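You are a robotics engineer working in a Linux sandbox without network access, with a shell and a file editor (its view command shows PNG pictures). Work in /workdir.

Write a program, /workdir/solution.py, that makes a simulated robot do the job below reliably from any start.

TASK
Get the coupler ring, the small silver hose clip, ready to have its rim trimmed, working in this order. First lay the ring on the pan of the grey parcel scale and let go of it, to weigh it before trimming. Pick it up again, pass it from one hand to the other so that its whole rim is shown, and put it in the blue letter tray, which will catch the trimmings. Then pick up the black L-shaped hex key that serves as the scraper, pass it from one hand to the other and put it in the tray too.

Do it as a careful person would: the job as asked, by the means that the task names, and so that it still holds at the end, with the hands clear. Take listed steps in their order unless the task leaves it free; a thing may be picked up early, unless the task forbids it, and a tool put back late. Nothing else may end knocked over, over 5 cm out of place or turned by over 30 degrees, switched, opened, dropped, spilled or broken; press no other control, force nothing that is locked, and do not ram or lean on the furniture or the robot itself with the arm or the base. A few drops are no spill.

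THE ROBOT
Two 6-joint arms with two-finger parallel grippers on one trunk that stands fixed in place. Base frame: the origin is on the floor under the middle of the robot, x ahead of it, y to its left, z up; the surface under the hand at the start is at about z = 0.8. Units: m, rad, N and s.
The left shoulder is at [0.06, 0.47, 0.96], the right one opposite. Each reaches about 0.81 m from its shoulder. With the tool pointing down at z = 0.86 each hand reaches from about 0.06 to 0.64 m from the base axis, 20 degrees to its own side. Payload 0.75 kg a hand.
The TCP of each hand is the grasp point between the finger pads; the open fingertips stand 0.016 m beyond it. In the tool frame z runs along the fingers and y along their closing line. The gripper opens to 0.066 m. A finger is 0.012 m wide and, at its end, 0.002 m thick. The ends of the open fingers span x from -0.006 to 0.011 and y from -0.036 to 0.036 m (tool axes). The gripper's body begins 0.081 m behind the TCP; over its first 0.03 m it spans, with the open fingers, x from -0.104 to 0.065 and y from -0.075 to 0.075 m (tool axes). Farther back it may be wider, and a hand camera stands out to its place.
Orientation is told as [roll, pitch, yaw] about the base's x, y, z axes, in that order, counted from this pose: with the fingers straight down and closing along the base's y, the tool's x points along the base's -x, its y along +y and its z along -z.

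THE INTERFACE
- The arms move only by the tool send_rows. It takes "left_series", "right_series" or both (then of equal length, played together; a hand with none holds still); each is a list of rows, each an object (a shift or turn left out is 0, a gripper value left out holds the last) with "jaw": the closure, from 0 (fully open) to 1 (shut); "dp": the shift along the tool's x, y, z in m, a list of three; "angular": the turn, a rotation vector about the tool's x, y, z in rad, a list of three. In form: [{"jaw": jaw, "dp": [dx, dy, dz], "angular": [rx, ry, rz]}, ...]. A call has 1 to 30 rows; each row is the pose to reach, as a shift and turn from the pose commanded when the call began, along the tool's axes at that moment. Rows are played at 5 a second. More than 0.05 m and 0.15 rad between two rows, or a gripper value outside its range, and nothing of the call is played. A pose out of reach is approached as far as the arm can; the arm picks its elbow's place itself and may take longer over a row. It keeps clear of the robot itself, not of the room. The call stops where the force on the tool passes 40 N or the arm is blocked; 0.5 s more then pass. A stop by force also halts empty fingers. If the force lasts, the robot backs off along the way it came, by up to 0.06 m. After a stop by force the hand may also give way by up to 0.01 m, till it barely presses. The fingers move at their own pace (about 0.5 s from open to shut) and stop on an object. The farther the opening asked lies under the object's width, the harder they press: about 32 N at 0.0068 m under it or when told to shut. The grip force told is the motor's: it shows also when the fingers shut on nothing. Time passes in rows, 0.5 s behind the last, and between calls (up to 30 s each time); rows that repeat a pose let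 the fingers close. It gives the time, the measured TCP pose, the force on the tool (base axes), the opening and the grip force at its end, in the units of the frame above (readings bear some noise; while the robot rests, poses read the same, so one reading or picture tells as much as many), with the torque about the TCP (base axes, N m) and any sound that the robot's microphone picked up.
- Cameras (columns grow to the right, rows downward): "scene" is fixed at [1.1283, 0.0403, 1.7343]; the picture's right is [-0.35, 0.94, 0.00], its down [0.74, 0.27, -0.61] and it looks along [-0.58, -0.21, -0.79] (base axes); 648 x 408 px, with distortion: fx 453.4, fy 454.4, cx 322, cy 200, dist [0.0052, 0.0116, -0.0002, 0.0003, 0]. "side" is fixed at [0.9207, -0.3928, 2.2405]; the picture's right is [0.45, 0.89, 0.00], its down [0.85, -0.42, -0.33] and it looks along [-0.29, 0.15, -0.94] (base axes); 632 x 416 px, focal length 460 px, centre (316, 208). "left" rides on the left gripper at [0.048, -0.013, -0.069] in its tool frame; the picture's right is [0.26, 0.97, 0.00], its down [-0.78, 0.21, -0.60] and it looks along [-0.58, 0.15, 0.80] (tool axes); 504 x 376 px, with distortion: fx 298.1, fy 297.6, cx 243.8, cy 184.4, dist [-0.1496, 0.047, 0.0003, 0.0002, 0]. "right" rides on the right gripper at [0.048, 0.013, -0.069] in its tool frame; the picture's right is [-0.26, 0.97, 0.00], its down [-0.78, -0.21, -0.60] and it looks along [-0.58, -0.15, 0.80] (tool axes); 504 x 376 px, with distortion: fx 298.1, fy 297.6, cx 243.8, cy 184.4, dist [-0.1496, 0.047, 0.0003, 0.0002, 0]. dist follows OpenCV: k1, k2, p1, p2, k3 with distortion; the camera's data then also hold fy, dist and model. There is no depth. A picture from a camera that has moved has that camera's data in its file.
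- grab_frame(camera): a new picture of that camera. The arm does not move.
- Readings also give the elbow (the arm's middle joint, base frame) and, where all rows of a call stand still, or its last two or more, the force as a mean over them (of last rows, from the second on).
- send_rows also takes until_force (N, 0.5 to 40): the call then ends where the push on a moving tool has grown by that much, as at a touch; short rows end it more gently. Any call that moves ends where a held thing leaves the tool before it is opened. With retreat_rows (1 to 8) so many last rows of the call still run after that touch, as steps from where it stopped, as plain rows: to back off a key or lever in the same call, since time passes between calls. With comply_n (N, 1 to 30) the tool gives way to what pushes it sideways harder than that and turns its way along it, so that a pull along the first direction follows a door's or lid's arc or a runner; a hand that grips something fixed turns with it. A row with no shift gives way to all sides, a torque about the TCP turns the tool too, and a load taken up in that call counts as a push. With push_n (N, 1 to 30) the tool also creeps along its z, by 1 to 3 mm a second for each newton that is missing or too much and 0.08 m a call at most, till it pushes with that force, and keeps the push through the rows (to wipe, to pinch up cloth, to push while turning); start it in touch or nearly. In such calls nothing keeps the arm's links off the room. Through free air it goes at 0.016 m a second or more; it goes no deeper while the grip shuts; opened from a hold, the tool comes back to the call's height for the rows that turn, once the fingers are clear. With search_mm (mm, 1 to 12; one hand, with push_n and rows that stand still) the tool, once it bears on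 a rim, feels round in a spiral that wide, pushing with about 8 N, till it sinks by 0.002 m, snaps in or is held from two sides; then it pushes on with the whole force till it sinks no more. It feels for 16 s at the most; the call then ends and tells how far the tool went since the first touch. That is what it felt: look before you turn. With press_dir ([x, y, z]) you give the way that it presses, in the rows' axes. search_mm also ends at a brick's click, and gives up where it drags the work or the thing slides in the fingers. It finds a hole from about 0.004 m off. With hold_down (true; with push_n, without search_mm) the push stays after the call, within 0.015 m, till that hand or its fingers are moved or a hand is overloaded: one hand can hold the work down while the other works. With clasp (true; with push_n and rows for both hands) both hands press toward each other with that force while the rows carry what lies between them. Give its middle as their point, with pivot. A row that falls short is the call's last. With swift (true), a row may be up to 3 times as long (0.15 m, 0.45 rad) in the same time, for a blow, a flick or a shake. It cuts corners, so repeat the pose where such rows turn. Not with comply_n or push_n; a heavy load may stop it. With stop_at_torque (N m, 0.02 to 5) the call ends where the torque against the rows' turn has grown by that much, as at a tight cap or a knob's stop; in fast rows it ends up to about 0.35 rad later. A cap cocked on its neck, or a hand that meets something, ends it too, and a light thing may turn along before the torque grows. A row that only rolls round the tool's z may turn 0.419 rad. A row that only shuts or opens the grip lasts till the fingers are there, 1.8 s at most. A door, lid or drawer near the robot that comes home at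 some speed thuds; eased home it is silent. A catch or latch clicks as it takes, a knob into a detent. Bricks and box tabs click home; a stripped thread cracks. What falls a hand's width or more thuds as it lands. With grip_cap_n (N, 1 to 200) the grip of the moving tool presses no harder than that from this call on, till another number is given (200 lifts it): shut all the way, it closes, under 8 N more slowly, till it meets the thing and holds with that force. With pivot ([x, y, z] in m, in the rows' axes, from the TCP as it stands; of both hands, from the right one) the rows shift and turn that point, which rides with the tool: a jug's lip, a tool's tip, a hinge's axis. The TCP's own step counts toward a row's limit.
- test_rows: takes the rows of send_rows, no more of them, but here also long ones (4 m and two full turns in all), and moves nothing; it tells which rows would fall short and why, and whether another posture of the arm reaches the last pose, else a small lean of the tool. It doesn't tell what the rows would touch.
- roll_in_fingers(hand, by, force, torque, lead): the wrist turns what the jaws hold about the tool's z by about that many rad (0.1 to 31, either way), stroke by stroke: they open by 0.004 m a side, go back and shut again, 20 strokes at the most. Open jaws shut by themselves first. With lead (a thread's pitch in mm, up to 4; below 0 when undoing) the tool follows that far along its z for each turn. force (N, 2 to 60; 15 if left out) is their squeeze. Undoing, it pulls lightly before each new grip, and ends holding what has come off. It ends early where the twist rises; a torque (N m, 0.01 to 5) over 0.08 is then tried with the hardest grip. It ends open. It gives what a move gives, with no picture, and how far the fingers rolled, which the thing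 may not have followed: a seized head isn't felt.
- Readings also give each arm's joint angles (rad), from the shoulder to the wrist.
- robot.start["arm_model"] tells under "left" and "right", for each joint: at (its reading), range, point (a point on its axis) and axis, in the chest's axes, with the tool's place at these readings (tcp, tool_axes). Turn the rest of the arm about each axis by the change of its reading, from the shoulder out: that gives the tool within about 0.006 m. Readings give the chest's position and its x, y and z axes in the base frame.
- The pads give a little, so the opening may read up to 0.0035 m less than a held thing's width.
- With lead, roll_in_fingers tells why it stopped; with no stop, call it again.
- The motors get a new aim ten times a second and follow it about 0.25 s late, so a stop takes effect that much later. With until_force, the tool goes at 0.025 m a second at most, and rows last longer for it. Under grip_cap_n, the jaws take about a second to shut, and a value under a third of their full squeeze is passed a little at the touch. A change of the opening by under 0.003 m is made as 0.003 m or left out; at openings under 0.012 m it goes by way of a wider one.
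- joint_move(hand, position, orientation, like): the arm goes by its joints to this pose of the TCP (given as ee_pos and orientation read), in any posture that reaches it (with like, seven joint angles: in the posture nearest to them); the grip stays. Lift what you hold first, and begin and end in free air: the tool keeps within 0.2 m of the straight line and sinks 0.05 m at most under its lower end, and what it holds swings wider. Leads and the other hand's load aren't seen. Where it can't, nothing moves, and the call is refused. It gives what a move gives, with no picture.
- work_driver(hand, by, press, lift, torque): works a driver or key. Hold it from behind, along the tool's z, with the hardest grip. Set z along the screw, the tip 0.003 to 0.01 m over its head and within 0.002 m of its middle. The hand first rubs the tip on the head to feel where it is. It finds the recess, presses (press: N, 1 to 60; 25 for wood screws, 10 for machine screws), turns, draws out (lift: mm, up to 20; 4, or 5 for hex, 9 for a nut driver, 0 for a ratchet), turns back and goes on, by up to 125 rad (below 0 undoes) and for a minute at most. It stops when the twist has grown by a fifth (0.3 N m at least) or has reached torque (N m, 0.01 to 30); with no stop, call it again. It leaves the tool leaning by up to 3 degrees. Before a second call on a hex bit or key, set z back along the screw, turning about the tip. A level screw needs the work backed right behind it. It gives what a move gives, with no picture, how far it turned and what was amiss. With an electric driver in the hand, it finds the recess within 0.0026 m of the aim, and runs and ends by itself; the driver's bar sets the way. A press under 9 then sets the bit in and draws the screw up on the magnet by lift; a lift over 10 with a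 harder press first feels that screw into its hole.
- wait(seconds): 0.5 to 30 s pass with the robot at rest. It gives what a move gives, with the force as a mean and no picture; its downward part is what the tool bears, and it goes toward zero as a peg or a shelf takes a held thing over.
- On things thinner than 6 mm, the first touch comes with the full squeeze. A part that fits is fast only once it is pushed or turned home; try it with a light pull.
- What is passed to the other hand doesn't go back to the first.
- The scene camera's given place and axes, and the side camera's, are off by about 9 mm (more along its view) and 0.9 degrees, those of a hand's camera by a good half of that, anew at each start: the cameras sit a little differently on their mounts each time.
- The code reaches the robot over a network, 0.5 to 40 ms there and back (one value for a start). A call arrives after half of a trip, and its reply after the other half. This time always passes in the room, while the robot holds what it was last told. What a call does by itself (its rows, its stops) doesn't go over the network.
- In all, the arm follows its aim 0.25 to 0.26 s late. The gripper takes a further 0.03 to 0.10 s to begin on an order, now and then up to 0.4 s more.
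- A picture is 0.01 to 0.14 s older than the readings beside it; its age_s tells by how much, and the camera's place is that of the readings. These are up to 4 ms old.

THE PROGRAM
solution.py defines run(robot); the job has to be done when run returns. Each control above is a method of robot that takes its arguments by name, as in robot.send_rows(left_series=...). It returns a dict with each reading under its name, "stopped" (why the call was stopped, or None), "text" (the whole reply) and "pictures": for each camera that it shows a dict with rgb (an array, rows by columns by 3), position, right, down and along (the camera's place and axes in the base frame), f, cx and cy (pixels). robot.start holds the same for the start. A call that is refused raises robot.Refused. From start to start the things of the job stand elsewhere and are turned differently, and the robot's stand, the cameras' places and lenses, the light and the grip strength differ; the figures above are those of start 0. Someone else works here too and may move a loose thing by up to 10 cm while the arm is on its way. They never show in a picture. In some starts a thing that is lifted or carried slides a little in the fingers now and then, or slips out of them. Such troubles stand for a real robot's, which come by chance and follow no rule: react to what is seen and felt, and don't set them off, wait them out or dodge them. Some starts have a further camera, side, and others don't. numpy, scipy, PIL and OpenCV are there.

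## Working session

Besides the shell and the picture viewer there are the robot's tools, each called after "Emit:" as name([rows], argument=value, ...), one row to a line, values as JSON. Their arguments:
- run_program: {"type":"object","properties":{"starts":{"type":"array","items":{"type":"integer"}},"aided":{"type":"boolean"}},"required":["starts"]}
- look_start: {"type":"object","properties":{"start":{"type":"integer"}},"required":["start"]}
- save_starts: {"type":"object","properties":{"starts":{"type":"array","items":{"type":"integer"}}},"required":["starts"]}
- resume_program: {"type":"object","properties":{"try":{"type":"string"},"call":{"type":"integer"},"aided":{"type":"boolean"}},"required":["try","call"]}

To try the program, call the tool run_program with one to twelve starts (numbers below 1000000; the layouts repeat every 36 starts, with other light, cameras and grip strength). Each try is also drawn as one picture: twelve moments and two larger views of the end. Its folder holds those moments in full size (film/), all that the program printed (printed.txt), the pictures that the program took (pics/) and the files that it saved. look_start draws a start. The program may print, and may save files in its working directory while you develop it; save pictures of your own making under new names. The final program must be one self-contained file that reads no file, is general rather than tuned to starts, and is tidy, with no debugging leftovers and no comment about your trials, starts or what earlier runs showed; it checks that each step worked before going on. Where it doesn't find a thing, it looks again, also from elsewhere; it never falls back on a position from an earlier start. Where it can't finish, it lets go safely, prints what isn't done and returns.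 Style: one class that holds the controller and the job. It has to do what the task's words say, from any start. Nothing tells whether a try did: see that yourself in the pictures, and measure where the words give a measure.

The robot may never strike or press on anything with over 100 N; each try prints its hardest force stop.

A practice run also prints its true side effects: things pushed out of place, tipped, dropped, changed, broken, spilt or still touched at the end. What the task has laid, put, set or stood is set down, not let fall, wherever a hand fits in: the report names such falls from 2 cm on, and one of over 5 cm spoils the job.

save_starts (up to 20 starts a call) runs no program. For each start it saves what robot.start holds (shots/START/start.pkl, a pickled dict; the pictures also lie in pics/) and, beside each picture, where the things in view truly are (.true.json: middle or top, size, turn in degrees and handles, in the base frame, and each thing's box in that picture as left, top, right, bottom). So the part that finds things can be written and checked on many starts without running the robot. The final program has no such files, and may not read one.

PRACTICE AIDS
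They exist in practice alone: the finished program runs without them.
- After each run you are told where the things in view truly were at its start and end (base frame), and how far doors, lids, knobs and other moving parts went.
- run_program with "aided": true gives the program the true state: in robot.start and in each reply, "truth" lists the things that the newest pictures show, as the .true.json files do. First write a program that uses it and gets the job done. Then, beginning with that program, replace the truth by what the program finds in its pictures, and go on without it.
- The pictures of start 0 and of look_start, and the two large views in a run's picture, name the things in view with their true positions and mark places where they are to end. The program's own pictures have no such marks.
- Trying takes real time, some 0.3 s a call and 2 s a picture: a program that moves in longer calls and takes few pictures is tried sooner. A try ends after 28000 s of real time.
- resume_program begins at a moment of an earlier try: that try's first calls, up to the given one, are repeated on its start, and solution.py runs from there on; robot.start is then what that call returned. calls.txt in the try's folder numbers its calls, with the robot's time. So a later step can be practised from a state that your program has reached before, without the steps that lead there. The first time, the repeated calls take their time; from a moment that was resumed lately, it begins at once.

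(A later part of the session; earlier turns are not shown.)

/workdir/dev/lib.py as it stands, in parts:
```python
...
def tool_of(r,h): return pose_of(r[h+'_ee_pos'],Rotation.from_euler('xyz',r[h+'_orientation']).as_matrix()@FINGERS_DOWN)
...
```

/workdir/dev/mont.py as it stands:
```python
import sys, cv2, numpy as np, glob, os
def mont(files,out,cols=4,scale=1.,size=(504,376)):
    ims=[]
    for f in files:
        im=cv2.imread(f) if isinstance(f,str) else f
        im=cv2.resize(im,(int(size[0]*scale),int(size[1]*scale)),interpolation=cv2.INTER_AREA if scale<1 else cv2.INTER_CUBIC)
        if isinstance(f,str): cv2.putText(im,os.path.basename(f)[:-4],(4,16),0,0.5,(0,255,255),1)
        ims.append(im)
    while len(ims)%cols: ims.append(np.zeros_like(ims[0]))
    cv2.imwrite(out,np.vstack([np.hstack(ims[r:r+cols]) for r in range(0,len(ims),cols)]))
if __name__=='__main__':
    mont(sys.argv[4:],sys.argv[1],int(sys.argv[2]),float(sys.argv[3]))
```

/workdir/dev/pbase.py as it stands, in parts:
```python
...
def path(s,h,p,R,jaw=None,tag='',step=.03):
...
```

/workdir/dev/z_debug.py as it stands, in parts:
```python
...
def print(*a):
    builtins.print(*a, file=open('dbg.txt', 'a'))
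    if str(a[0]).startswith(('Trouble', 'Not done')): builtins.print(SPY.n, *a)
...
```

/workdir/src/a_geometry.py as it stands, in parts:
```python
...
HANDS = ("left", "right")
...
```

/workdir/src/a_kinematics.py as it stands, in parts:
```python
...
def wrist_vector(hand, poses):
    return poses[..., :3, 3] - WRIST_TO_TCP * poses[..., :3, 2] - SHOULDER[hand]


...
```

```bash
cd /workdir; cat runs/015_start23/dbg.txt | cut -c1-220
```

```text
  [4] box scale sup 0.69 shown 1.00 at [ 0.359 -0.02   0.8  ] tilt 0.2
  [4] box scale sup 0.70 shown 1.00 at [ 0.35  -0.023  0.8  ] tilt 0.2
  [4] box tray sup 0.92 shown 0.76 at [0.698 0.102 0.8  ] tilt 0.1
  [4] box tray sup 0.92 shown 0.76 at [0.698 0.102 0.8  ] tilt 0.1
[4] t2 survey left tray
  [7] box tray sup 0.91 shown 0.66 at [0.733 0.102 0.802] tilt 3.0
    box now [0.726 0.11 ]
[7] t13 survey right scale
  [10] box scale sup 0.74 shown 0.84 at [ 0.359 -0.011  0.786] tilt 1.4
    box now [ 0.35  -0.004]
Done: getting ready
[10] t20 find ring
  [13] sight ring q 0.68 sup 0.72 shown 1.00 at [0.296 0.227 0.803] off [ 24. -26.  -3.]
[13] t26 survey right scale
    box now [ 0.35  -0.004]
[13] t26 pick_up right ring
  [17] look_closer ring sup 0.45 shown 1.00 moved [ 4.6 -2.9 -4.7] rot [ 1.  1. -0.] hturn -8
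  [19] look_closer ring sup 0.38 shown 1.00 moved [ 2.7 -9.9  4.1] rot [ 1. -0. -0.] hturn 168
  [21] look_closer ring sup 0.39 shown 1.00 moved [ 0.7 -1.3 -1.3] rot [-1.  1. -0.] hturn 4
  [30] touched, off goal mm [-1.   3.8  0.3] tilt 45
Trouble in weighing the ring: the right hand shut to 0.0000 m, so not on the ring
[31] t55 recover 
[34] t60 find ring
  [38] sight ring q 0.62 sup 0.70 shown 1.00 at [0.303 0.246 0.801] off [-1. 33. -3.]
[38] t68 survey right scale
    box now [ 0.35  -0.004]
[38] t68 pick_up right ring
  [43] look_closer ring sup 0.52 shown 1.00 moved [11.2 -7.5 -8.3] rot [ 1.  1. -1.] hturn -13
  [45] look_closer ring sup 0.37 shown 1.00 moved [ 1.7 -4.1  3.4] rot [ 1.  0. -0.] hturn -8
  [47] look_closer ring sup 0.36 shown 1.00 moved [0.5 2.  0.8] rot [1. 2. 0.] hturn 0
   !! call 50 send_rows stopped in row 1 (right hand): the force on the tool passed its limit at 40 N (the readings are from after the stop); the commanded pose is now the measured one |  []
  [56] touched, off goal mm [-0.2  0.5 14.2] tilt 50
Trouble in weighing the ring: the right hand met something above the ring
[56] t97 recover 
[58] t100 find ring
  [62] sight ring q 0.65 sup 0.71 shown 1.00 at [0.304 0.246 0.8  ] off [-12.  10.  -2.]
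[62] t108 survey right scale
    box now [ 0.35  -0.004]
[62] t108 pick_up right ring
  [66] look_closer ring sup 0.49 shown 0.68 moved [  6.5 -11.4  -6.8] rot [ 1.  0. -1.] hturn -9
  [68] look_closer ring sup 0.41 shown 1.00 moved [ 2.  -5.9  3.7] rot [ 2.  1. -0.] hturn -12
  [70] look_closer ring sup 0.33 shown 1.00 moved [-1.3  2.6 -1.4] rot [0. 2. 0.] hturn 0
Trouble in weighing the ring: the ring is no longer where it was
[70] t129 recover 
[72] t132 find ring
  [76] sight ring q 0.59 sup 0.67 shown 1.00 at [0.304 0.246 0.8  ] off [-9. 17. -3.]
[76] t141 survey right scale
    box now [ 0.35  -0.004]
[76] t141 pick_up right ring
  [80] look_closer ring sup 0.48 shown 0.82 moved [ 14.8  -2.9 -14.9] rot [ 0.  1. -0.] hturn -8
  [82] look_closer ring sup 0.39 shown 1.00 moved [-0.7  0.5 10.7] rot [ 1.  1. -0.] hturn -8
  [84] look_closer ring sup 0.38 shown 1.00 moved [-1.4  0.   1.3] rot [ 0.  1. -0.] hturn -120
   !! call 85 send_rows stopped in row 2 (right hand): the force on the tool passed its limit at 40 N (the readings are from after the stop); the commanded pose is now the measured one |  []
   !! call 87 send_rows stopped in row 1 (right hand): the force on the tool passed its limit at 40 N (the readings are from after the stop); the commanded pose is now the measured one |  []
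   !! call 88 joint_move stopped (right hand): the force on the tool passed its limit at 40 N (the readings are from after the stop); the commanded pose is now the measured one |  []
  [92] touched, off goal mm [-2.1 -2.2 20.9] tilt 50
Trouble in weighing the ring: the right hand met something above the ring
[92] t169 recover 
[93] t171 find ring
  [97] sight ring q 0.72 sup 0.75 shown 1.00 at [0.305 0.246 0.801] off [-12.   3.  -3.]
[97] t179 survey right scale
    box now [ 0.35  -0.004]
[97] t179 pick_up right ring
  [102] look_closer ring sup 0.56 shown 0.53 moved [  1.6 -15.4  -3.9] rot [ 1. -0. -1.] hturn -9
  [104] look_closer ring sup 0.43 shown 1.00 moved [ 7.4 -0.   0.1] rot [ 1.  1. -0.] hturn -16
  [106] look_closer ring sup 0.33 shown 1.00 moved [ 2.7 -3.3  9.1] rot [ 1. -0.  0.] hturn 48
Trouble in weighing the ring: the ring is no longer where it was
[106] t200 recover 
[109] t205 find ring
  [113] sight ring q 0.63 sup 0.71 shown 1.00 at [0.304 0.246 0.801] off [-10.  15.  -2.]
[113] t214 survey right scale
    box now [ 0.35  -0.004]
[113] t214 pick_up right ring
  [117] look_closer ring sup 0.46 shown 0.88 moved [10.3 -5.6 -8.3] rot [ 1. -0.  0.] hturn 12
  [119] look_closer ring sup 0.31 shown 1.00 moved [ 4.3 -1.4 -0.2] rot [ 0.  1. -0.] hturn 4
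Trouble in weighing the ring: the ring is no longer where it was
[119] t232 recover 
[120] t235 find ring
  [124] sight ring q 0.68 sup 0.72 shown 1.00 at [0.305 0.246 0.801] off [-10.   6.   3.]
[124] t243 survey right scale
    box now [ 0.35  -0.004]
[124] t243 pick_up right ring
  [128] look_closer ring sup 0.49 shown 0.91 moved [ 9.7 -5.6 -9. ] rot [ 1.  1. -0.] hturn -12
  [130] look_closer ring sup 0.36 shown 1.00 moved [ 0.9 -5.4  6.1] rot [ 1.  1. -0.] hturn -12
  [132] look_closer ring sup 0.41 shown 1.00 moved [1.6 2.  0.5] rot [ 0.  2. -0.] hturn 40
  [139] touched, off goal mm [1.4 3.3 5.3] tilt 50
Trouble in weighing the ring: the right hand shut to 0.0000 m, so not on the ring
[140] t269 recover 
[142] t273 find ring
  [146] sight ring q 0.59 sup 0.63 shown 1.00 at [0.351 0.317 0.804] off [34. 80.  0.]
[146] t281 survey left scale
  [148] box scale sup 0.89 shown 0.81 at [ 0.38  -0.031  0.798] tilt 2.0
    box now [ 0.367 -0.033]
[148] t291 pick_up left ring
  [150] look_closer ring sup 0.63 shown 1.00 moved [ 4.8  9.3 -0.4] rot [1. 0. 0.] hturn -8
  [152] look_closer ring sup 0.62 shown 1.00 moved [-4.5 -2.   1.6] rot [ 0. -2.  0.] hturn 8
  [154] look_closer ring sup 0.51 shown 1.00 moved [-1.2  0.7 -0.8] rot [ 0. -2. -0.] hturn -0
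  [160] touched, off goal mm [ 1.5 -1.6 -0.5] tilt 5
  [161] grasp w 0.0400 in hand [ 3.5  0.  11. ]
  [163] look_at_hold ring sup 0.82 shown 0.74 moved [-0.4  0.2  0.5] rot [ 2. -3.  0.] hturn -4
[163] t310 put left ring scale
  place cost 0.1 tilt 0 at [ 0.371 -0.02   0.835]
  [166] look_at_hold ring sup 0.65 shown 0.77 moved [ 0.1 -0.2 -0.8] rot [-1. -0.  0.] hturn 0
  [172] touched, off goal mm [-0.6  1.  -2.3] tilt 0
[174] t326 find ring
  [177] sight ring q 1.18 sup 0.63 shown 1.00 at [ 0.374 -0.024  0.806] off [  6.  -8. -18.]
  [177] box scale sup 0.83 shown 0.74 at [ 0.376 -0.025  0.797] tilt 1.7
Done: weighing the ring
[178] t333 find ring
  [179] sight ring q 1.16 sup 0.63 shown 1.00 at [ 0.375 -0.024  0.805] off [ 1. -0. -1.]
[179] t333 survey left tray
    box now [0.726 0.11 ]
[179] t333 pick_up right ring
  [183] look_closer ring sup 0.69 shown 1.00 moved [-15.7  14.5   2.1] rot [-1.  1. -0.] hturn -4
  [187] look_closer ring sup 0.65 shown 1.00 moved [ 8.  -7.4  0.1] rot [-1.  1. -0.] hturn -4
  [189] look_closer ring sup 0.59 shown 1.00 moved [ 2.  -1.   1.5] rot [-1. -1. -0.] hturn 4
  [198] touched, off goal mm [ 0.7  1.9 -0.9] tilt 0
  [199] grasp w 0.0410 in hand [ 3.5  0.  10.6]
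  [201] look_at_hold ring sup 0.68 shown 0.81 moved [-1.4 -0.9 -0.2] rot [-3.  3.  0.] hturn -0
[201] t367 hand_over right ring
  [204] look_at_hold ring sup 0.68 shown 0.80 moved [-0.3 -0.2 -0.2] rot [-2. -0.  0.] hturn 0
  [208] watch ring sup 0.58 shown 1.00 moved [-23.8  15.2 -24. ] rot [ 4. -2.  0.] hturn 4
  [210] watch ring sup 0.67 shown 1.00 moved [-1.   0.6 -2.7] rot [ 1. -0. -0.] hturn 4
  [213] watch ring sup 0.70 shown 1.00 moved [-1.6  0.9  1.6] rot [ 0.  0. -0.] hturn 12
  [217] watch ring sup 0.68 shown 1.00 moved [ 0.3 -0.5  0.6] rot [-0. -0. -0.] hturn 4
  [218] grasp w 0.0410 in hand [ 4.4  1.6 10.6]
[221] t403 put left ring tray
  place cost 19.2 tilt 24 at [0.62  0.17  0.824]
  [225] look_at_hold ring sup 0.51 shown 0.78 moved [ 0.4 -1.9 -0.4] rot [-0.  1. -0.] hturn 4
  [231] touched, off goal mm [ 2.3  0.2 -1.4] tilt 24
[233] t420 find ring
  [236] sight ring q 1.28 sup 0.67 shown 1.00 at [0.633 0.172 0.8  ] off [ 11.   1. -10.]
  [236] box tray sup 0.86 shown 0.20 at [0.723 0.105 0.8  ] tilt 0.1
Done: passing the ring and putting it in the tray
[236] t425 find key
  [238] sight key q 0.85 sup 0.89 shown 1.00 at [0.443 0.148 0.802] off [ 20. -24.  -0.]
[238] t428 survey left tray
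    box now [0.726 0.11 ]
[238] t428 pick_up right key
  [243] look_closer key sup 0.90 shown 1.00 moved [-9.6  0.7  1.7] rot [ 0. -2. -6.] hturn -6
  [245] look_closer key sup 0.85 shown 1.00 moved [ 8.4 -5.3  7.3] rot [-0.  0. -1.] hturn -1
  [248] look_closer key sup 0.86 shown 0.95 moved [ 3.8 -1.2  6.8] rot [-0. -0. -1.] hturn -1
  [255] touched, off goal mm [1.5 0.9 2.2] tilt 27
Trouble in passing the key and putting it in the tray: the right hand shut to 0.0000 m, so not on the key
[256] t454 recover 
[258] t457 find key
  [262] sight key q 0.91 sup 0.92 shown 1.00 at [0.448 0.15  0.799] off [  6.   4. -10.]
[262] t466 survey left tray
    box now [0.726 0.11 ]
[262] t466 pick_up right key
  [267] look_closer key sup 0.90 shown 1.00 moved [-8.   3.8  3.4] rot [ 0. -2. -5.] hturn -5
  [269] look_closer key sup 0.81 shown 1.00 moved [ 7.6 -7.4  2. ] rot [-0. -0. -1.] hturn -1
  [272] look_closer key sup 0.78 shown 1.00 moved [ 4.7 -2.   2.4] rot [-0. -0. -1.] hturn -1
  [279] touched, off goal mm [1.2 1.4 7.1] tilt 29
Trouble in passing the key and putting it in the tray: the right hand shut to 0.0000 m, so not on the key
[280] t489 recover 
[282] t492 find key
  [286] sight key q 0.92 sup 0.92 shown 1.00 at [0.451 0.15  0.798] off [ 1.  2. -7.]
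[286] t501 survey left tray
    box now [0.726 0.11 ]
[286] t501 pick_up right key
  [291] look_closer key sup 0.73 shown 1.00 moved [-8.1 -1.6 27.7] rot [-0. -1. -6.] hturn -6
  [294] look_closer key sup 0.83 shown 1.00 moved [ 5.9 -0.6  6. ] rot [-0.  0. -1.] hturn -1
  [296] look_closer key sup 0.76 shown 1.00 moved [ 0.6 -2.   1.9] rot [-0. -0.  0.] hturn 0
  [299] look_closer key sup 0.80 shown 1.00 moved [ 5.4 -1.3  1.5] rot [-0. -1. -0.] hturn -0
  [307] touched, off goal mm [1.7 2.  7.6] tilt 29
Trouble in passing the key and putting it in the tray: the right hand shut to 0.0000 m, so not on the key
[308] t528 recover 
[310] t531 find key
  [314] sight key q 0.90 sup 0.91 shown 1.00 at [0.456 0.154 0.799] off [ 5.  6. -6.]
[314] t540 survey left tray
    box now [0.726 0.11 ]
[314] t540 pick_up left key
  [318] look_closer key sup 0.91 shown 1.00 moved [-1.2  1.6 -2.5] rot [ 0.  1. -0.] hturn -0
  [320] look_closer key sup 0.91 shown 0.94 moved [-1.4  3.2 -0.2] rot [-0.  1.  0.] hturn 0
  [323] look_closer key sup 0.92 shown 0.66 moved [3.1 3.4 2.3] rot [ 1. -0.  0.] hturn 0
  [329] touched, off goal mm [-0.7 -0.  -3.5] tilt 0
  [330] grasp w 0.0047 in hand [58.5  0.  14.2]
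[331] t564 set_aside left key right
  place cost 4.1 tilt 0 at [0.303 0.102 0.817]
  [343] touched, off goal mm [-0.1  0.7 -1.8] tilt 0
[345] t585 find key
  [348] sight key q 1.70 sup 0.91 shown 1.00 at [0.306 0.108 0.799] off [ 9. -0. -3.]
[348] t588 pick_up right key
  [353] look_closer key sup 0.91 shown 1.00 moved [-12.4   3.6 -10. ] rot [ 1.  1. -6.] hturn -6
  [355] look_closer key sup 0.73 shown 1.00 moved [-7.3 -6.4  2.8] rot [-0.  0. -0.] hturn -0
  [360] look_closer key sup 0.79 shown 0.74 moved [ 0.7 -1.4  2.3] rot [ 1.  0. -0.] hturn -0
  [368] touched, off goal mm [ 0.2  0.3 -1.4] tilt 5
  [369] grasp w 0.0040 in hand [20.4 -0.  13. ]
[371] t616 hand_over right key
  [377] watch key sup 0.53 shown 1.00 moved [-20.3  11.8 -32.1] rot [-0. -0.  4.] hturn 4
  [379] watch key sup 0.64 shown 1.00 moved [ 2.5 -1.4 -9.1] rot [27. -2. -0.] hturn -1
  [382] watch key sup 0.69 shown 0.92 moved [-3.3 -4.3  0.5] rot [-31.  -0.   0.] hturn 0
  [385] watch key sup 0.46 shown 0.95 moved [-0.6  5.7  2. ] rot [ 0.  0. -1.] hturn -1
  [388] watch key sup 0.53 shown 0.94 moved [0.9 3.1 0.1] rot [1. 0. 1.] hturn 1
  [390] watch key sup 0.54 shown 0.94 moved [-0.   0.2  0.5] rot [0. 0. 0.] hturn 0
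  [391] grasp w 0.0043 in hand [54.9  0.5 -2.3]
[395] t663 put left key tray
  place cost 13.7 tilt 16 at [0.646 0.207 0.822]
  [404] touched, off goal mm [-1.4  0.9  4.7] tilt 16
[406] t679 find key
  [410] sight key q 1.32 sup 0.71 shown 1.00 at [0.651 0.199 0.806] off [ 4. -1. -1.]
  [410] box tray sup 0.89 shown 0.24 at [0.724 0.103 0.805] tilt 1.3
Done: passing the key and putting it in the tray
[410] t686 find ring
  [412] sight ring q 1.20 sup 0.65 shown 1.00 at [0.633 0.172 0.802] off [0. 0. 3.]
[412] t688 find key
  [413] sight key q 1.51 sup 0.82 shown 0.96 at [0.649 0.198 0.806] off [-2. -2.  1.]
Done: checking the tray
calls 415 cpu 130 lag {'left': [[9.0, 40.0, 8.0, 5.0, 1.0, 14.0], [-5.0, 24.0, -3.0, -1.0, -2.0, -0.0]], 'right': [[3.0, 10.0, 2.0, -1.0, -3.0, -6.0], [2.0, -11.0, -6.0, -14.0, -6.0, 6.0]]}
```

```bash
cd /workdir; cat > dev/t_calls.py <<'EOF'
import sys; sys.path.insert(0,'/workdir/dev')
from lib import *
run,a,b,h=sys.argv[1],int(sys.argv[2]),int(sys.argv[3]),sys.argv[4]
L=pickle.load(open(f'runs/{run}/log.pkl','rb'))
for n,name,kw,r in L:
    if a<=n<=b and h+'_ee_pos' in r:
        T=tool_of(r,h); rows=kw.get(h+'_series',[])
        print(n,name[:5],len(rows),'pos',(T[:3,3]*1e3).round(1),'str %.4f'%np.linalg.norm(wrist_vector(h,T)),'F',np.array(r[h+'_wrist_force']).round(0),'w %.4f'%r[h+'_gripper_width'],'j',np.array(r[h+'_joint angles']).round(3)[[0,1,3,4,5,6]], (r.get('stopped') or '')[:20])
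EOF
python3 dev/t_calls.py 015_start23 243 258 right; python3 dev/t_calls.py 015_start23 270 282 right; python3 dev/t_calls.py 015_start23 19 32 right; grep -v "box\|survey" runs/015_start24/dbg.txt | sed -n '/find key/,$p' | cut -c1-200 | head -90
```

```text
244 send_ 6 pos [396.5 113.4 859.1] str 0.5997 F [-17. -26.  -0.] w 0.0659 j [0.981 1.103 0.483 0.25  1.157 2.211] 
246 send_ 1 pos [396.5 113.5 859. ] str 0.5998 F [-2. -3.  1.] w 0.0241 j [0.981 1.103 0.482 0.25  1.159 2.211] 
247 send_ 4 pos [402.2 111.8 834.9] str 0.5985 F [6. 8. 4.] w 0.0241 j [0.97  1.127 0.517 0.264 1.103 2.187] 
249 send_ 2 pos [407.8 111.5 833.7] str 0.5998 F [-19. -26.   0.] w 0.0241 j [0.967 1.145 0.487 0.246 1.107 2.211] 
250 send_ 1 pos [411.2 111.8 832.8] str 0.6009 F [-18. -25.   1.] w 0.0241 j [0.963 1.164 0.452 0.246 1.119 2.21 ] 
251 send_ 1 pos [412.2 112.3 831.3] str 0.6010 F [5. 7. 4.] w 0.0241 j [0.962 1.168 0.449 0.248 1.114 2.206] 
252 send_ 1 pos [411.8 111.4 825.6] str 0.6006 F [-17. -23.   2.] w 0.0241 j [0.962 1.171 0.463 0.25  1.103 2.204] 
253 send_ 1 pos [412.5 111.9 824.3] str 0.6002 F [13. 18. 10.] w 0.0245 j [0.96  1.169 0.469 0.257 1.091 2.197] 
254 send_ 1 pos [412.7 111.6 824.2] str 0.5989 F [13. 19. 11.] w 0.0245 j [0.96  1.155 0.501 0.26  1.068 2.197] 
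255 send_ 1 pos [412.5 111.4 824.3] str 0.5988 F [-2.  0.  4.] w 0.0238 j [0.96  1.154 0.503 0.262 1.07  2.197] 
256 send_ 1 pos [411.3 109.7 824.1] str 0.5991 F [-19. -26.   1.] w 0.0000 j [0.96  1.155 0.499 0.258 1.086 2.199] 
257 send_ 1 pos [412.  109.8 823.6] str 0.5986 F [-10. -15.   4.] w 0.0162 j [0.958 1.152 0.508 0.264 1.075 2.194] 
258 send_ 8 pos [394.2  85.2 913. ] str 0.5846 F [20. 29.  1.] w 0.0158 j [0.956 0.888 0.721 0.26  1.14  2.208] 
270 send_ 1 pos [403.1 110.8 849.9] str 0.5934 F [10. 15.  2.] w 0.0241 j [0.976 1.061 0.602 0.241 1.049 2.121] 
271 send_ 4 pos [410.5 111.1 831. ] str 0.5921 F [5. 7. 5.] w 0.0241 j [0.965 1.084 0.628 0.257 0.983 2.114] 
273 send_ 2 pos [419.1 110.3 831.5] str 0.5955 F [-19. -27.   0.] w 0.0241 j [0.956 1.112 0.569 0.248 1.009 2.117] 
274 send_ 1 pos [420.2 111.1 827.4] str 0.5955 F [5. 7. 5.] w 0.0241 j [0.956 1.119 0.571 0.248 0.995 2.115] 
275 send_ 1 pos [420.4 110.5 824.6] str 0.5944 F [14. 19.  9.] w 0.0245 j [0.955 1.115 0.59  0.253 0.977 2.11 ] 
276 send_ 1 pos [420.3 110.4 824.6] str 0.5942 F [-16. -22.   6.] w 0.0245 j [0.955 1.114 0.593 0.253 0.976 2.11 ] 
277 send_ 1 pos [420.6 110.5 824.6] str 0.5935 F [11. 16. 14.] w 0.0245 j [0.955 1.112 0.6   0.255 0.969 2.107] 
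278 send_ 1 pos [421.4 111.2 824.7] str 0.5938 F [ 6.  6. 14.] w 0.0245 j [0.953 1.11  0.6   0.257 0.963 2.105] 
279 send_ 1 pos [420.9 110.9 824.6] str 0.5939 F [ -8. -10.   4.] w 0.0238 j [0.955 1.11  0.602 0.257 0.965 2.108] 
280 send_ 1 pos [420.3 109.5 824.2] str 0.5943 F [-18. -25.   4.] w 0.0000 j [0.955 1.115 0.588 0.248 0.984 2.115] 
281 send_ 1 pos [420.7 109.3 823.2] str 0.5945 F [-11. -16.   4.] w 0.0155 j [0.955 1.119 0.586 0.246 0.986 2.115] 
282 send_ 8 pos [405.3  88.7 913.8] str 0.5850 F [20. 30.  1.] w 0.0158 j [0.953 0.89  0.723 0.239 1.091 2.143] 
20 send_ 5 pos [294.6 200.5 827.6] str 0.5759 F [ -5. -27.   4.] w 0.0659 j [ 1.297  1.045  0.827 -0.436  0.56   0.604] 
22 send_ 5 pos [298.5 207.7 827.4] str 0.5904 F [ -7. -31.   4.] w 0.0659 j [ 1.325  1.136  0.649 -0.539  0.705  0.785] 
23 send_ 1 pos [298.4 207.7 823.2] str 0.5909 F [ -6. -31.   4.] w 0.0659 j [ 1.325  1.147  0.642 -0.539  0.707  0.787] 
24 send_ 1 pos [298.6 208.4 819.5] str 0.5916 F [ -6. -31.   5.] w 0.0659 j [ 1.325  1.157  0.632 -0.541  0.705  0.791] 
25 send_ 1 pos [297.9 210.1 819.6] str 0.5915 F [1. 8. 3.] w 0.0659 j [ 1.325  1.159  0.63  -0.536  0.695  0.787] 
26 send_ 1 pos [297.6 210.2 816.5] str 0.5917 F [-2. -8.  5.] w 0.0659 j [ 1.325  1.164  0.632 -0.536  0.691  0.787] 
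27 send_ 1 pos [297.9 211.5 816.1] str 0.5915 F [-1. -1.  7.] w 0.0655 j [ 1.325  1.164  0.635 -0.548  0.675  0.803] 
28 send_ 1 pos [298.  211.4 816.1] str 0.5915 F [ -7. -28.  10.] w 0.0659 j [ 1.325  1.164  0.637 -0.548  0.675  0.803] 
29 send_ 1 pos [298.2 211.8 816. ] str 0.5913 F [ -7. -27.  12.] w 0.0655 j [ 1.326  1.166  0.634 -0.552  0.675  0.806] 
30 send_ 1 pos [298.1 211.8 816.1] str 0.5917 F [-2. -3.  5.] w 0.0659 j [ 1.326  1.166  0.634 -0.552  0.675  0.806] 
31 send_ 1 pos [296.4 209.9 812.5] str 0.5907 F [ -4. -16.   3.] w 0.0000 j [ 1.328  1.166  0.642 -0.555  0.679  0.799] 
32 send_ 1 pos [299.9 208.  813.7] str 0.5913 F [ -6. -30.   5.] w 0.0158 j [ 1.323  1.168  0.635 -0.548  0.693  0.796] 
[112] t170 find key
  [114] sight key q 0.91 sup 0.91 shown 1.00 at [0.353 0.104 0.8  ] off [ 6. -0. -3.]
[114] t174 pick_up right key
  [118] look_closer key sup 0.92 shown 1.00 moved [ 9.  -1.1  0.4] rot [ 0.  0. -1.] hturn -1
  [120] look_closer key sup 0.82 shown 1.00 moved [ 2.7 -5.  -0.8] rot [ 0. -0.  1.] hturn 1
  [123] look_closer key sup 0.89 shown 0.68 moved [ 0.3  1.6 -0.3] rot [-0.  0. -1.] hturn -1
  [128] touched, off goal mm [-1.3 -0.5  1.6] tilt 18
Trouble in passing the key and putting it in the tray: the right hand shut to 0.0000 m, so not on the key
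[129] t195 recover 
[132] t199 find key
  [135] sight key q 0.90 sup 0.90 shown 1.00 at [0.352 0.088 0.797] off [-13. -12.  -5.]
[135] t203 pick_up right key
  [137] look_closer key sup 0.93 shown 1.00 moved [4.3 2.2 1.2] rot [ 0. -0. -0.] hturn -0
  [139] look_closer key sup 0.84 shown 1.00 moved [ 0.4 -3.7 -1.9] rot [-0.  0.  1.] hturn 1
  [142] look_closer key sup 0.89 shown 0.69 moved [ 2.4 -0.2  0.5] rot [ 0. -0. -1.] hturn -1
  [149] touched, off goal mm [0.6 0.7 1.4] tilt 16
Trouble in passing the key and putting it in the tray: the right hand shut to 0.0000 m, so not on the key
[150] t219 recover 
[152] t222 find key
  [155] sight key q 0.89 sup 0.90 shown 1.00 at [0.353 0.094 0.796] off [-6.  7. -7.]
[155] t226 pick_up right key
  [157] look_closer key sup 0.92 shown 1.00 moved [4.9 0.2 1. ] rot [ 1. -0. -1.] hturn -1
  [159] look_closer key sup 0.83 shown 1.00 moved [ 0.2 -4.2 -1.5] rot [ 0. -1.  0.] hturn 0
  [162] look_closer key sup 0.87 shown 0.69 moved [ 5.2 -1.7  2. ] rot [ 0. -1. -0.] hturn -0
  [170] touched, off goal mm [1.1 0.9 0.3] tilt 16
Trouble in passing the key and putting it in the tray: the right hand shut to 0.0000 m, so not on the key
[171] t242 recover 
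[173] t246 find key
  [176] sight key q 0.90 sup 0.90 shown 1.00 at [0.358 0.102 0.796] off [ -6.  13. -10.]
[176] t250 pick_up right key
  [178] look_closer key sup 0.93 shown 1.00 moved [4.1 0.4 0.7] rot [ 1. -0. -1.] hturn -1
  [180] look_closer key sup 0.85 shown 1.00 moved [-0.1 -4.7 -1.8] rot [-0. -1.  1.] hturn 1
  [183] look_closer key sup 0.76 shown 0.66 moved [ 1.6 -0.3 -1.4] rot [-0.  0. -0.] hturn -0
  [189] touched, off goal mm [0.6 2.2 3.4] tilt 16
Trouble in passing the key and putting it in the tray: the right hand shut to 0.0000 m, so not on the key
[190] t264 recover 
[192] t267 find key
  [196] sight key q 0.90 sup 0.90 shown 1.00 at [0.345 0.095 0.807] off [-19.  -2.   6.]
[196] t276 pick_up right key
  [201] look_closer key sup 0.82 shown 1.00 moved [13.8 -5.4  4.4] rot [-0. -0. -1.] hturn -1
  [203] look_closer key sup 0.83 shown 1.00 moved [ 2.2  0.8 -1.4] rot [ 0. -1.  0.] hturn 0
  [206] look_closer key sup 0.90 shown 0.66 moved [0.8 1.3 1.3] rot [ 0. -0. -0.] hturn -0
  [213] touched, off goal mm [-1.   0.3  6.5] tilt 16
Trouble in passing the key and putting it in the tray: the right hand shut to 0.0000 m, so not on the key
[214] t299 recover 
[217] t304 find key
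  [220] sight key q 0.90 sup 0.90 shown 1.00 at [0.354 0.095 0.795] off [-7.  3. -9.]
[220] t308 pick_up right key
  [222] look_closer key sup 0.92 shown 1.00 moved [4.3 0.2 0.4] rot [ 0. -0. -1.] hturn -1
  [224] look_closer key sup 0.80 shown 1.00 moved [-1.8 -3.3 -2.6] rot [-1. -1.  0.] hturn 0
  [227] look_closer key sup 0.89 shown 0.67 moved [ 4.2 -0.1 -0.5] rot [-0.  1. -1.] hturn -1
  [236] touched, off goal mm [-0.2  0.1  2.6] tilt 16
  [237] grasp w 0.0038 in hand [20.5  0.3 15.7]
[238] t328 hand_over right key
  [244] watch key sup 0.82 shown 0.87 moved [ 5.7  2.3 17.8] rot [ 3. -0.  6.] hturn 6
  [247] watch key sup 0.65 shown 1.00 moved [10.9  8.1 -4.7] rot [ 1. -4.  0.] hturn 0
  [249] watch key sup 0.88 shown 0.84 moved [-11.1   1.8   6.3] rot [ 2. -0.  1.] hturn 1
  [251] watch key sup 0.80 shown 0.93 moved [-0.   0.3 -3. ] rot [ 1. -0. -0.] hturn -0
  [253] watch key sup 0.81 shown 0.90 moved [-0.3  0.2 -0.4] rot [ 1. -0.  0.] hturn 0
  [254] grasp w 0.0045 in hand [54.7  1.1 -1.8]
[258] t373 put left key tray
  place cost 0.3 tilt 8 at [0.568 0.134 0.822]
  [271] touched, off goal mm [-1.   1.6  0.2] tilt 8
[273] t391 find key
  [277] sight key q 1.62 sup 0.81 shown 1.00 at [0.551 0.122 0.811] off [-12.  -9.   5.]
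Done: passing the key and putting it in the tray
[277] t397 find ring
  [279] sight ring q 1.41 sup 0.75 shown 1.00 at [0.62  0.194 0.81 ] off [ 1. -2. -3.]
[279] t400 find key
  [281] sight key q 1.76 sup 0.88 shown 1.00 at [0.55  0.125 0.804] off [-2.  3. -7.]
Done: checking the tray
calls 283 cpu 59 lag {'left': [[5.0, 24.0, 21.0, 1.0, 6.0, 6.0], [-3.0, 4.0, 3.0, -7.0, -7.0, -1.0]], 'right': [[3.0, 27.0, 15.0, 8.0, 2.0, 3.0], [-4.0, 7.0, -1.0, -1.0, -3.0, -6.0]]}
```

```bash
cd /workdir; cat > dev/t_grasps.py <<'EOF'
import sys; sys.path.insert(0,'/workdir/dev')
from lib import *
for d in sorted(glob.glob('runs/'+sys.argv[1])):
    if not os.path.exists(d+'/log.pkl'): continue
    L=pickle.load(open(d+'/log.pkl','rb')); prev=None; out=[]
    for n,name,kw,r in L:
        if 'left_ee_pos' not in r: continue
        for h in HANDS:
            rows=kw.get(h+'_series',[])
            if rows and rows[-1].get('jaw')==1.0 and prev is not None:
                T=tool_of(prev,h); T2=tool_of(r,h)
                if T[2,3]<0.87:
                    kind='key' if prev[h+'_gripper_width']<0.04 else 'ring'
                    if kind==sys.argv[2]:
                        print(d[5:],n,h[0],'w0 %.3f w %.4f'%(prev[h+'_gripper_width'],r[h+'_gripper_width']),'lean %.0f tilt %.0f'%(np.degrees(np.arcsin(T[2,1])),np.degrees(np.arcsin(-T[2,0]))),'str %.3f'%np.linalg.norm(wrist_vector(h,T)),'z %.1f dz %.1f'%(T[2,3]*1e3,(T2-T)[2,3]*1e3),'dxy',((T2-T)[:2,3]*1e3).round(1),'Fz %.0f'%prev[h+'_wrist_force'][2], 'MISS' if r[h+'_gripper_width']<0.002 else '')
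        prev=r
EOF
python3 dev/t_grasps.py '01[1-5]_*' key
```

```text
013_start10 138 l w0 0.024 w 0.0044 lean -5 tilt 0 str 0.520 z 817.2 dz -0.3 dxy [0.2 0.6] Fz 6 
013_start11 171 l w0 0.024 w 0.0040 lean 0 tilt 0 str 0.552 z 814.3 dz 0.2 dxy [-0.1 -1.2] Fz 6 
013_start4 136 l w0 0.024 w 0.0046 lean 0 tilt -0 str 0.556 z 818.5 dz 0.0 dxy [ 0.6 -1. ] Fz 3 
013_start4 160 l w0 0.024 w 0.0046 lean -0 tilt 0 str 0.554 z 818.4 dz 0.1 dxy [0.1 0. ] Fz 4 
013_start5 140 l w0 0.024 w 0.0045 lean -0 tilt -10 str 0.469 z 815.8 dz -0.5 dxy [0.  0.6] Fz 2 
013_start6 148 r w0 0.024 w 0.0041 lean -4 tilt 26 str 0.585 z 814.1 dz -0.3 dxy [-0.4 -1.1] Fz 2 
014_start0 202 l w0 0.024 w 0.0000 lean 5 tilt -0 str 0.587 z 817.7 dz 2.0 dxy [ 0.3 -0.6] Fz 0 MISS
014_start0 228 l w0 0.024 w 0.0044 lean 5 tilt 0 str 0.590 z 816.1 dz 0.8 dxy [1.4 1.2] Fz 3 
014_start12 241 l w0 0.024 w 0.0043 lean 0 tilt 1 str 0.536 z 816.3 dz 0.5 dxy [-1.7  1.9] Fz 3 
014_start13 164 l w0 0.024 w 0.0043 lean -5 tilt -26 str 0.597 z 823.3 dz -0.3 dxy [-4.9 -0.1] Fz 6 
014_start13 268 l w0 0.024 w 0.0044 lean 0 tilt -0 str 0.538 z 817.5 dz -0.1 dxy [-0.2 -0.3] Fz 4 
014_start14 129 l w0 0.024 w 0.0047 lean -0 tilt 0 str 0.377 z 815.3 dz 0.0 dxy [-1.2  0.8] Fz 5 
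014_start14 164 r w0 0.024 w 0.0044 lean 5 tilt -5 str 0.428 z 813.9 dz 0.0 dxy [-1.4 -0.5] Fz 6 
014_start15 138 r w0 0.023 w 0.0044 lean -5 tilt -0 str 0.548 z 814.2 dz 0.0 dxy [0.2 0.3] Fz 5 
014_start17 138 l w0 0.025 w 0.0045 lean 0 tilt -0 str 0.590 z 812.6 dz 0.0 dxy [-0.4  0. ] Fz 3 
015_start13 217 l w0 0.024 w 0.0043 lean 5 tilt -5 str 0.582 z 823.3 dz -0.7 dxy [0.1 0.7] Fz 3 
015_start13 251 l w0 0.024 w 0.0044 lean 1 tilt 0 str 0.515 z 818.3 dz 0.2 dxy [-0.7  1.5] Fz 5 
015_start16 134 l w0 0.024 w 0.0046 lean -0 tilt 5 str 0.597 z 816.3 dz 0.2 dxy [ 0.6 -0.3] Fz 0 
015_start18 130 l w0 0.023 w 0.0044 lean 0 tilt 0 str 0.468 z 817.3 dz 0.0 dxy [ 0.3 -0.5] Fz 10 
015_start19 129 r w0 0.024 w 0.0044 lean -0 tilt 11 str 0.584 z 817.7 dz -0.4 dxy [ 3.1 -1.7] Fz 9 
015_start20 162 l w0 0.024 w 0.0000 lean -15 tilt 10 str 0.596 z 826.2 dz 0.0 dxy [-0.1  0. ] Fz -1 MISS
015_start20 191 l w0 0.024 w 0.0040 lean 15 tilt -10 str 0.599 z 820.3 dz -2.4 dxy [4. 2.] Fz 28 
015_start21 133 l w0 0.024 w 0.0043 lean 0 tilt 5 str 0.556 z 817.8 dz -0.1 dxy [ 0.5 -0.5] Fz 8 
015_start22 126 l w0 0.024 w 0.0043 lean 6 tilt -0 str 0.583 z 815.8 dz -0.9 dxy [-1.2  1.1] Fz 5 
015_start23 256 r w0 0.024 w 0.0000 lean 9 tilt -26 str 0.599 z 824.3 dz -0.2 dxy [-1.2 -1.7] Fz 4 MISS
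015_start23 280 r w0 0.024 w 0.0000 lean 14 tilt -26 str 0.594 z 824.6 dz -0.4 dxy [-0.6 -1.4] Fz 4 MISS
015_start23 308 r w0 0.024 w 0.0000 lean 14 tilt -26 str 0.594 z 824.2 dz -3.1 dxy [-1.  -1.6] Fz 2 MISS
015_start23 330 l w0 0.022 w 0.0047 lean -0 tilt 0 str 0.497 z 815.4 dz 0.0 dxy [ 1.1 -0.6] Fz 12 
015_start23 369 r w0 0.023 w 0.0040 lean 0 tilt 5 str 0.577 z 818.2 dz 0.3 dxy [-0.6  1.7] Fz 6 
015_start24 129 r w0 0.024 w 0.0000 lean -14 tilt -10 str 0.601 z 817.4 dz 1.6 dxy [0.3 1.1] Fz 4 MISS
015_start24 150 r w0 0.024 w 0.0000 lean -15 tilt -5 str 0.586 z 818.0 dz 1.7 dxy [-0.8  0.9] Fz 5 MISS
015_start24 171 r w0 0.023 w 0.0000 lean -16 tilt -5 str 0.590 z 818.4 dz 0.4 dxy [ 0.3 -0.3] Fz 1 MISS
015_start24 190 r w0 0.023 w 0.0000 lean -15 tilt -5 str 0.600 z 818.1 dz 1.5 dxy [-0.1 -0.2] Fz 0 MISS
015_start24 214 r w0 0.024 w 0.0000 lean -15 tilt -5 str 0.594 z 823.9 dz 5.5 dxy [1.  1.4] Fz -2 MISS
015_start24 237 r w0 0.024 w 0.0038 lean -15 tilt -5 str 0.594 z 818.2 dz -0.6 dxy [-0.2 -0.3] Fz 4 
015_start25 129 l w0 0.024 w 0.0043 lean 0 tilt 0 str 0.578 z 815.7 dz 0.1 dxy [-0.8  0.7] Fz 6 
015_start25 163 l w0 0.024 w 0.0043 lean 0 tilt -0 str 0.530 z 815.8 dz 0.0 dxy [ 0.  -0.1] Fz 8 
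```

```bash
cd /workdir; python3 dev/t_grasps.py '01[1-5]_*' ring | awk '{print $1,$2,$3,$7,$8,$9,$10,$11,$12,$13,$14,$15,$NF}' | sort -k8 -n -t' ' | awk '$8>14 || $8<-14'; cat dev/t_plan.py
```

```text
014_start15 29 r 0.0407 lean -0 tilt 15 str 0.589 z 814.9 3
015_start19 30 r 0.0405 lean -0 tilt 15 str 0.585 z 818.3 6
013_start5 36 l 0.0393 lean 0 tilt 25 str 0.323 z 816.2 -4
015_start24 31 r 0.0406 lean -0 tilt 25 str 0.573 z 820.4 6
013_start5 82 l 0.0393 lean 0 tilt 26 str 0.586 z 835.3 4
013_start10 28 l 0.0412 lean -0 tilt 30 str 0.483 z 818.7 4
013_start11 60 l 0.0405 lean 1 tilt 30 str 0.508 z 820.3 6
013_start4 30 l 0.0408 lean -0 tilt 30 str 0.368 z 816.3 5
014_start0 28 l 0.0400 lean 0 tilt 30 str 0.445 z 815.7 4
014_start12 28 l 0.0408 lean 0 tilt 30 str 0.574 z 826.1 6
014_start12 96 l 0.0389 lean 0 tilt 30 str 0.483 z 813.4 2
014_start17 33 l 0.0396 lean -0 tilt 30 str 0.395 z 823.8 10
014_start17 75 l 0.0409 lean 0 tilt 30 str 0.584 z 833.0 1
015_start16 25 l 0.0410 lean -0 tilt 30 str 0.468 z 819.3 12
015_start21 25 l 0.0403 lean 0 tilt 30 str 0.506 z 823.0 15
015_start22 26 l 0.0408 lean -0 tilt 30 str 0.551 z 818.3 10
015_start25 31 l 0.0405 lean 0 tilt 30 str 0.449 z 816.8 5
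013_start0 27 l 0.0401 lean 0 tilt 31 str 0.444 z 815.7 1
015_start18 28 l 0.0406 lean 1 tilt 31 str 0.481 z 820.2 2
015_start20 28 l 0.0403 lean 0 tilt 31 str 0.519 z 819.3 8
015_start16 68 l 0.0410 lean -0 tilt 36 str 0.579 z 835.2 -1
015_start20 71 l 0.0389 lean 1 tilt 36 str 0.580 z 838.2 4
015_start22 65 l 0.0394 lean 1 tilt 36 str 0.594 z 836.3 2
014_start12 177 l 0.0389 lean -1 tilt 41 str 0.599 z 836.1 0
015_start21 67 l 0.0391 lean 1 tilt 41 str 0.594 z 837.0 4
015_start25 71 l 0.0391 lean 0 tilt 41 str 0.594 z 837.2 3
014_start12 134 l 0.0392 lean -1 tilt 45 str 0.587 z 836.3 1
015_start18 70 l 0.0393 lean 0 tilt 46 str 0.589 z 845.0 4
015_start23 31 r 0.0000 lean 1 tilt 46 str 0.592 z 816.1 MISS
013_start0 114 l 0.0392 lean -0 tilt 51 str 0.593 z 831.6 2
013_start0 67 l 0.0390 lean -0 tilt 51 str 0.598 z 831.7 3
013_start10 70 l 0.0395 lean -1 tilt 51 str 0.592 z 832.1 2
013_start11 101 l 0.0405 lean 0 tilt 51 str 0.594 z 837.4 2
013_start4 67 l 0.0391 lean -1 tilt 51 str 0.590 z 836.5 2
014_start0 115 l 0.0397 lean -0 tilt 51 str 0.588 z 832.4 0
014_start0 143 l 0.0394 lean -0 tilt 51 str 0.588 z 832.7 3
014_start0 68 l 0.0391 lean -0 tilt 51 str 0.597 z 831.9 3
015_start23 140 r 0.0000 lean 0 tilt 51 str 0.594 z 820.0 MISS
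exec(open('/workdir/dev/lib.py').read())
sys.argv+=['','']
exec('def tpose'+open('/workdir/dev/t_find.py').read().split("def tpose")[1].split("ims=[]")[0])
def job(i):
    s=start(i);J=RingAndKeyJob(SimpleNamespace(start=s));T=truths(i)
    for n in('ring','key','scale','tray'): getattr(J,n).pose=tpose(n,T)
    J.key.pose[2,3]=.8025
    if J.scale.pose[0,0]<0: J.scale.pose=J.scale.pose@pose_of(rotation=turn(z=np.pi))
    return J
if __name__=='__main__':
  for i in map(int,sys.argv[1:-2]) if sys.argv[1] else range(36):
    J=job(i);t=time.time()
    f=lambda p:'%.0f/%.0f'%(min(p.cost,999),np.degrees(np.arccos(-p.pose[2,2])))
    P={n:[fn(h) for h in HANDS] for n,fn in dict(ring=lambda h:J.plan_grip(h,J.ring),pan=lambda h:J.plan_place(h,J.ring,J.scale),key=lambda h:J.plan_grip(h,J.key,True),trayR=lambda h:J.plan_place(h,J.ring,J.tray)).items()}
    r=HANDS[np.argmin([p.cost for p in P['trayR']])];g=OTHER[r]
    out='%d R=%s '%(i,r[0])+' '.join('%s %s'%(n,'|'.join(f(p) for p in ps)) for n,ps in P.items())
    pan=P['pan'][HANDS.index(g)]
    if pan.cost<100:
        J2=job(i);J2.ring.pose=J.lying(J.ring,pan.pose@J.likely_hold(J.ring,pan.tilt));out+=' repick '+f(J2.plan_grip(g,J2.ring))
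    p=P['trayR'][HANDS.index(r)];J.held[r]=J.ring;J.in_hand[r]=J.likely_hold(J.ring,np.clip(p.tilt,.2,.4));p=J.plan_place(r,J.ring,J.tray);out+=' ringT '+f(p);J.ring.pose=J.lying(J.ring,p.pose@J.in_hand[r])
    J.held[r]=J.key;J.in_hand[r]=J.likely_hold(J.key,np.clip(p.tilt,.2,.4));out+=' trayK '+f(J.plan_place(r,J.key,J.tray))
    print(out,'%.1fs'%(time.time()-t))
```

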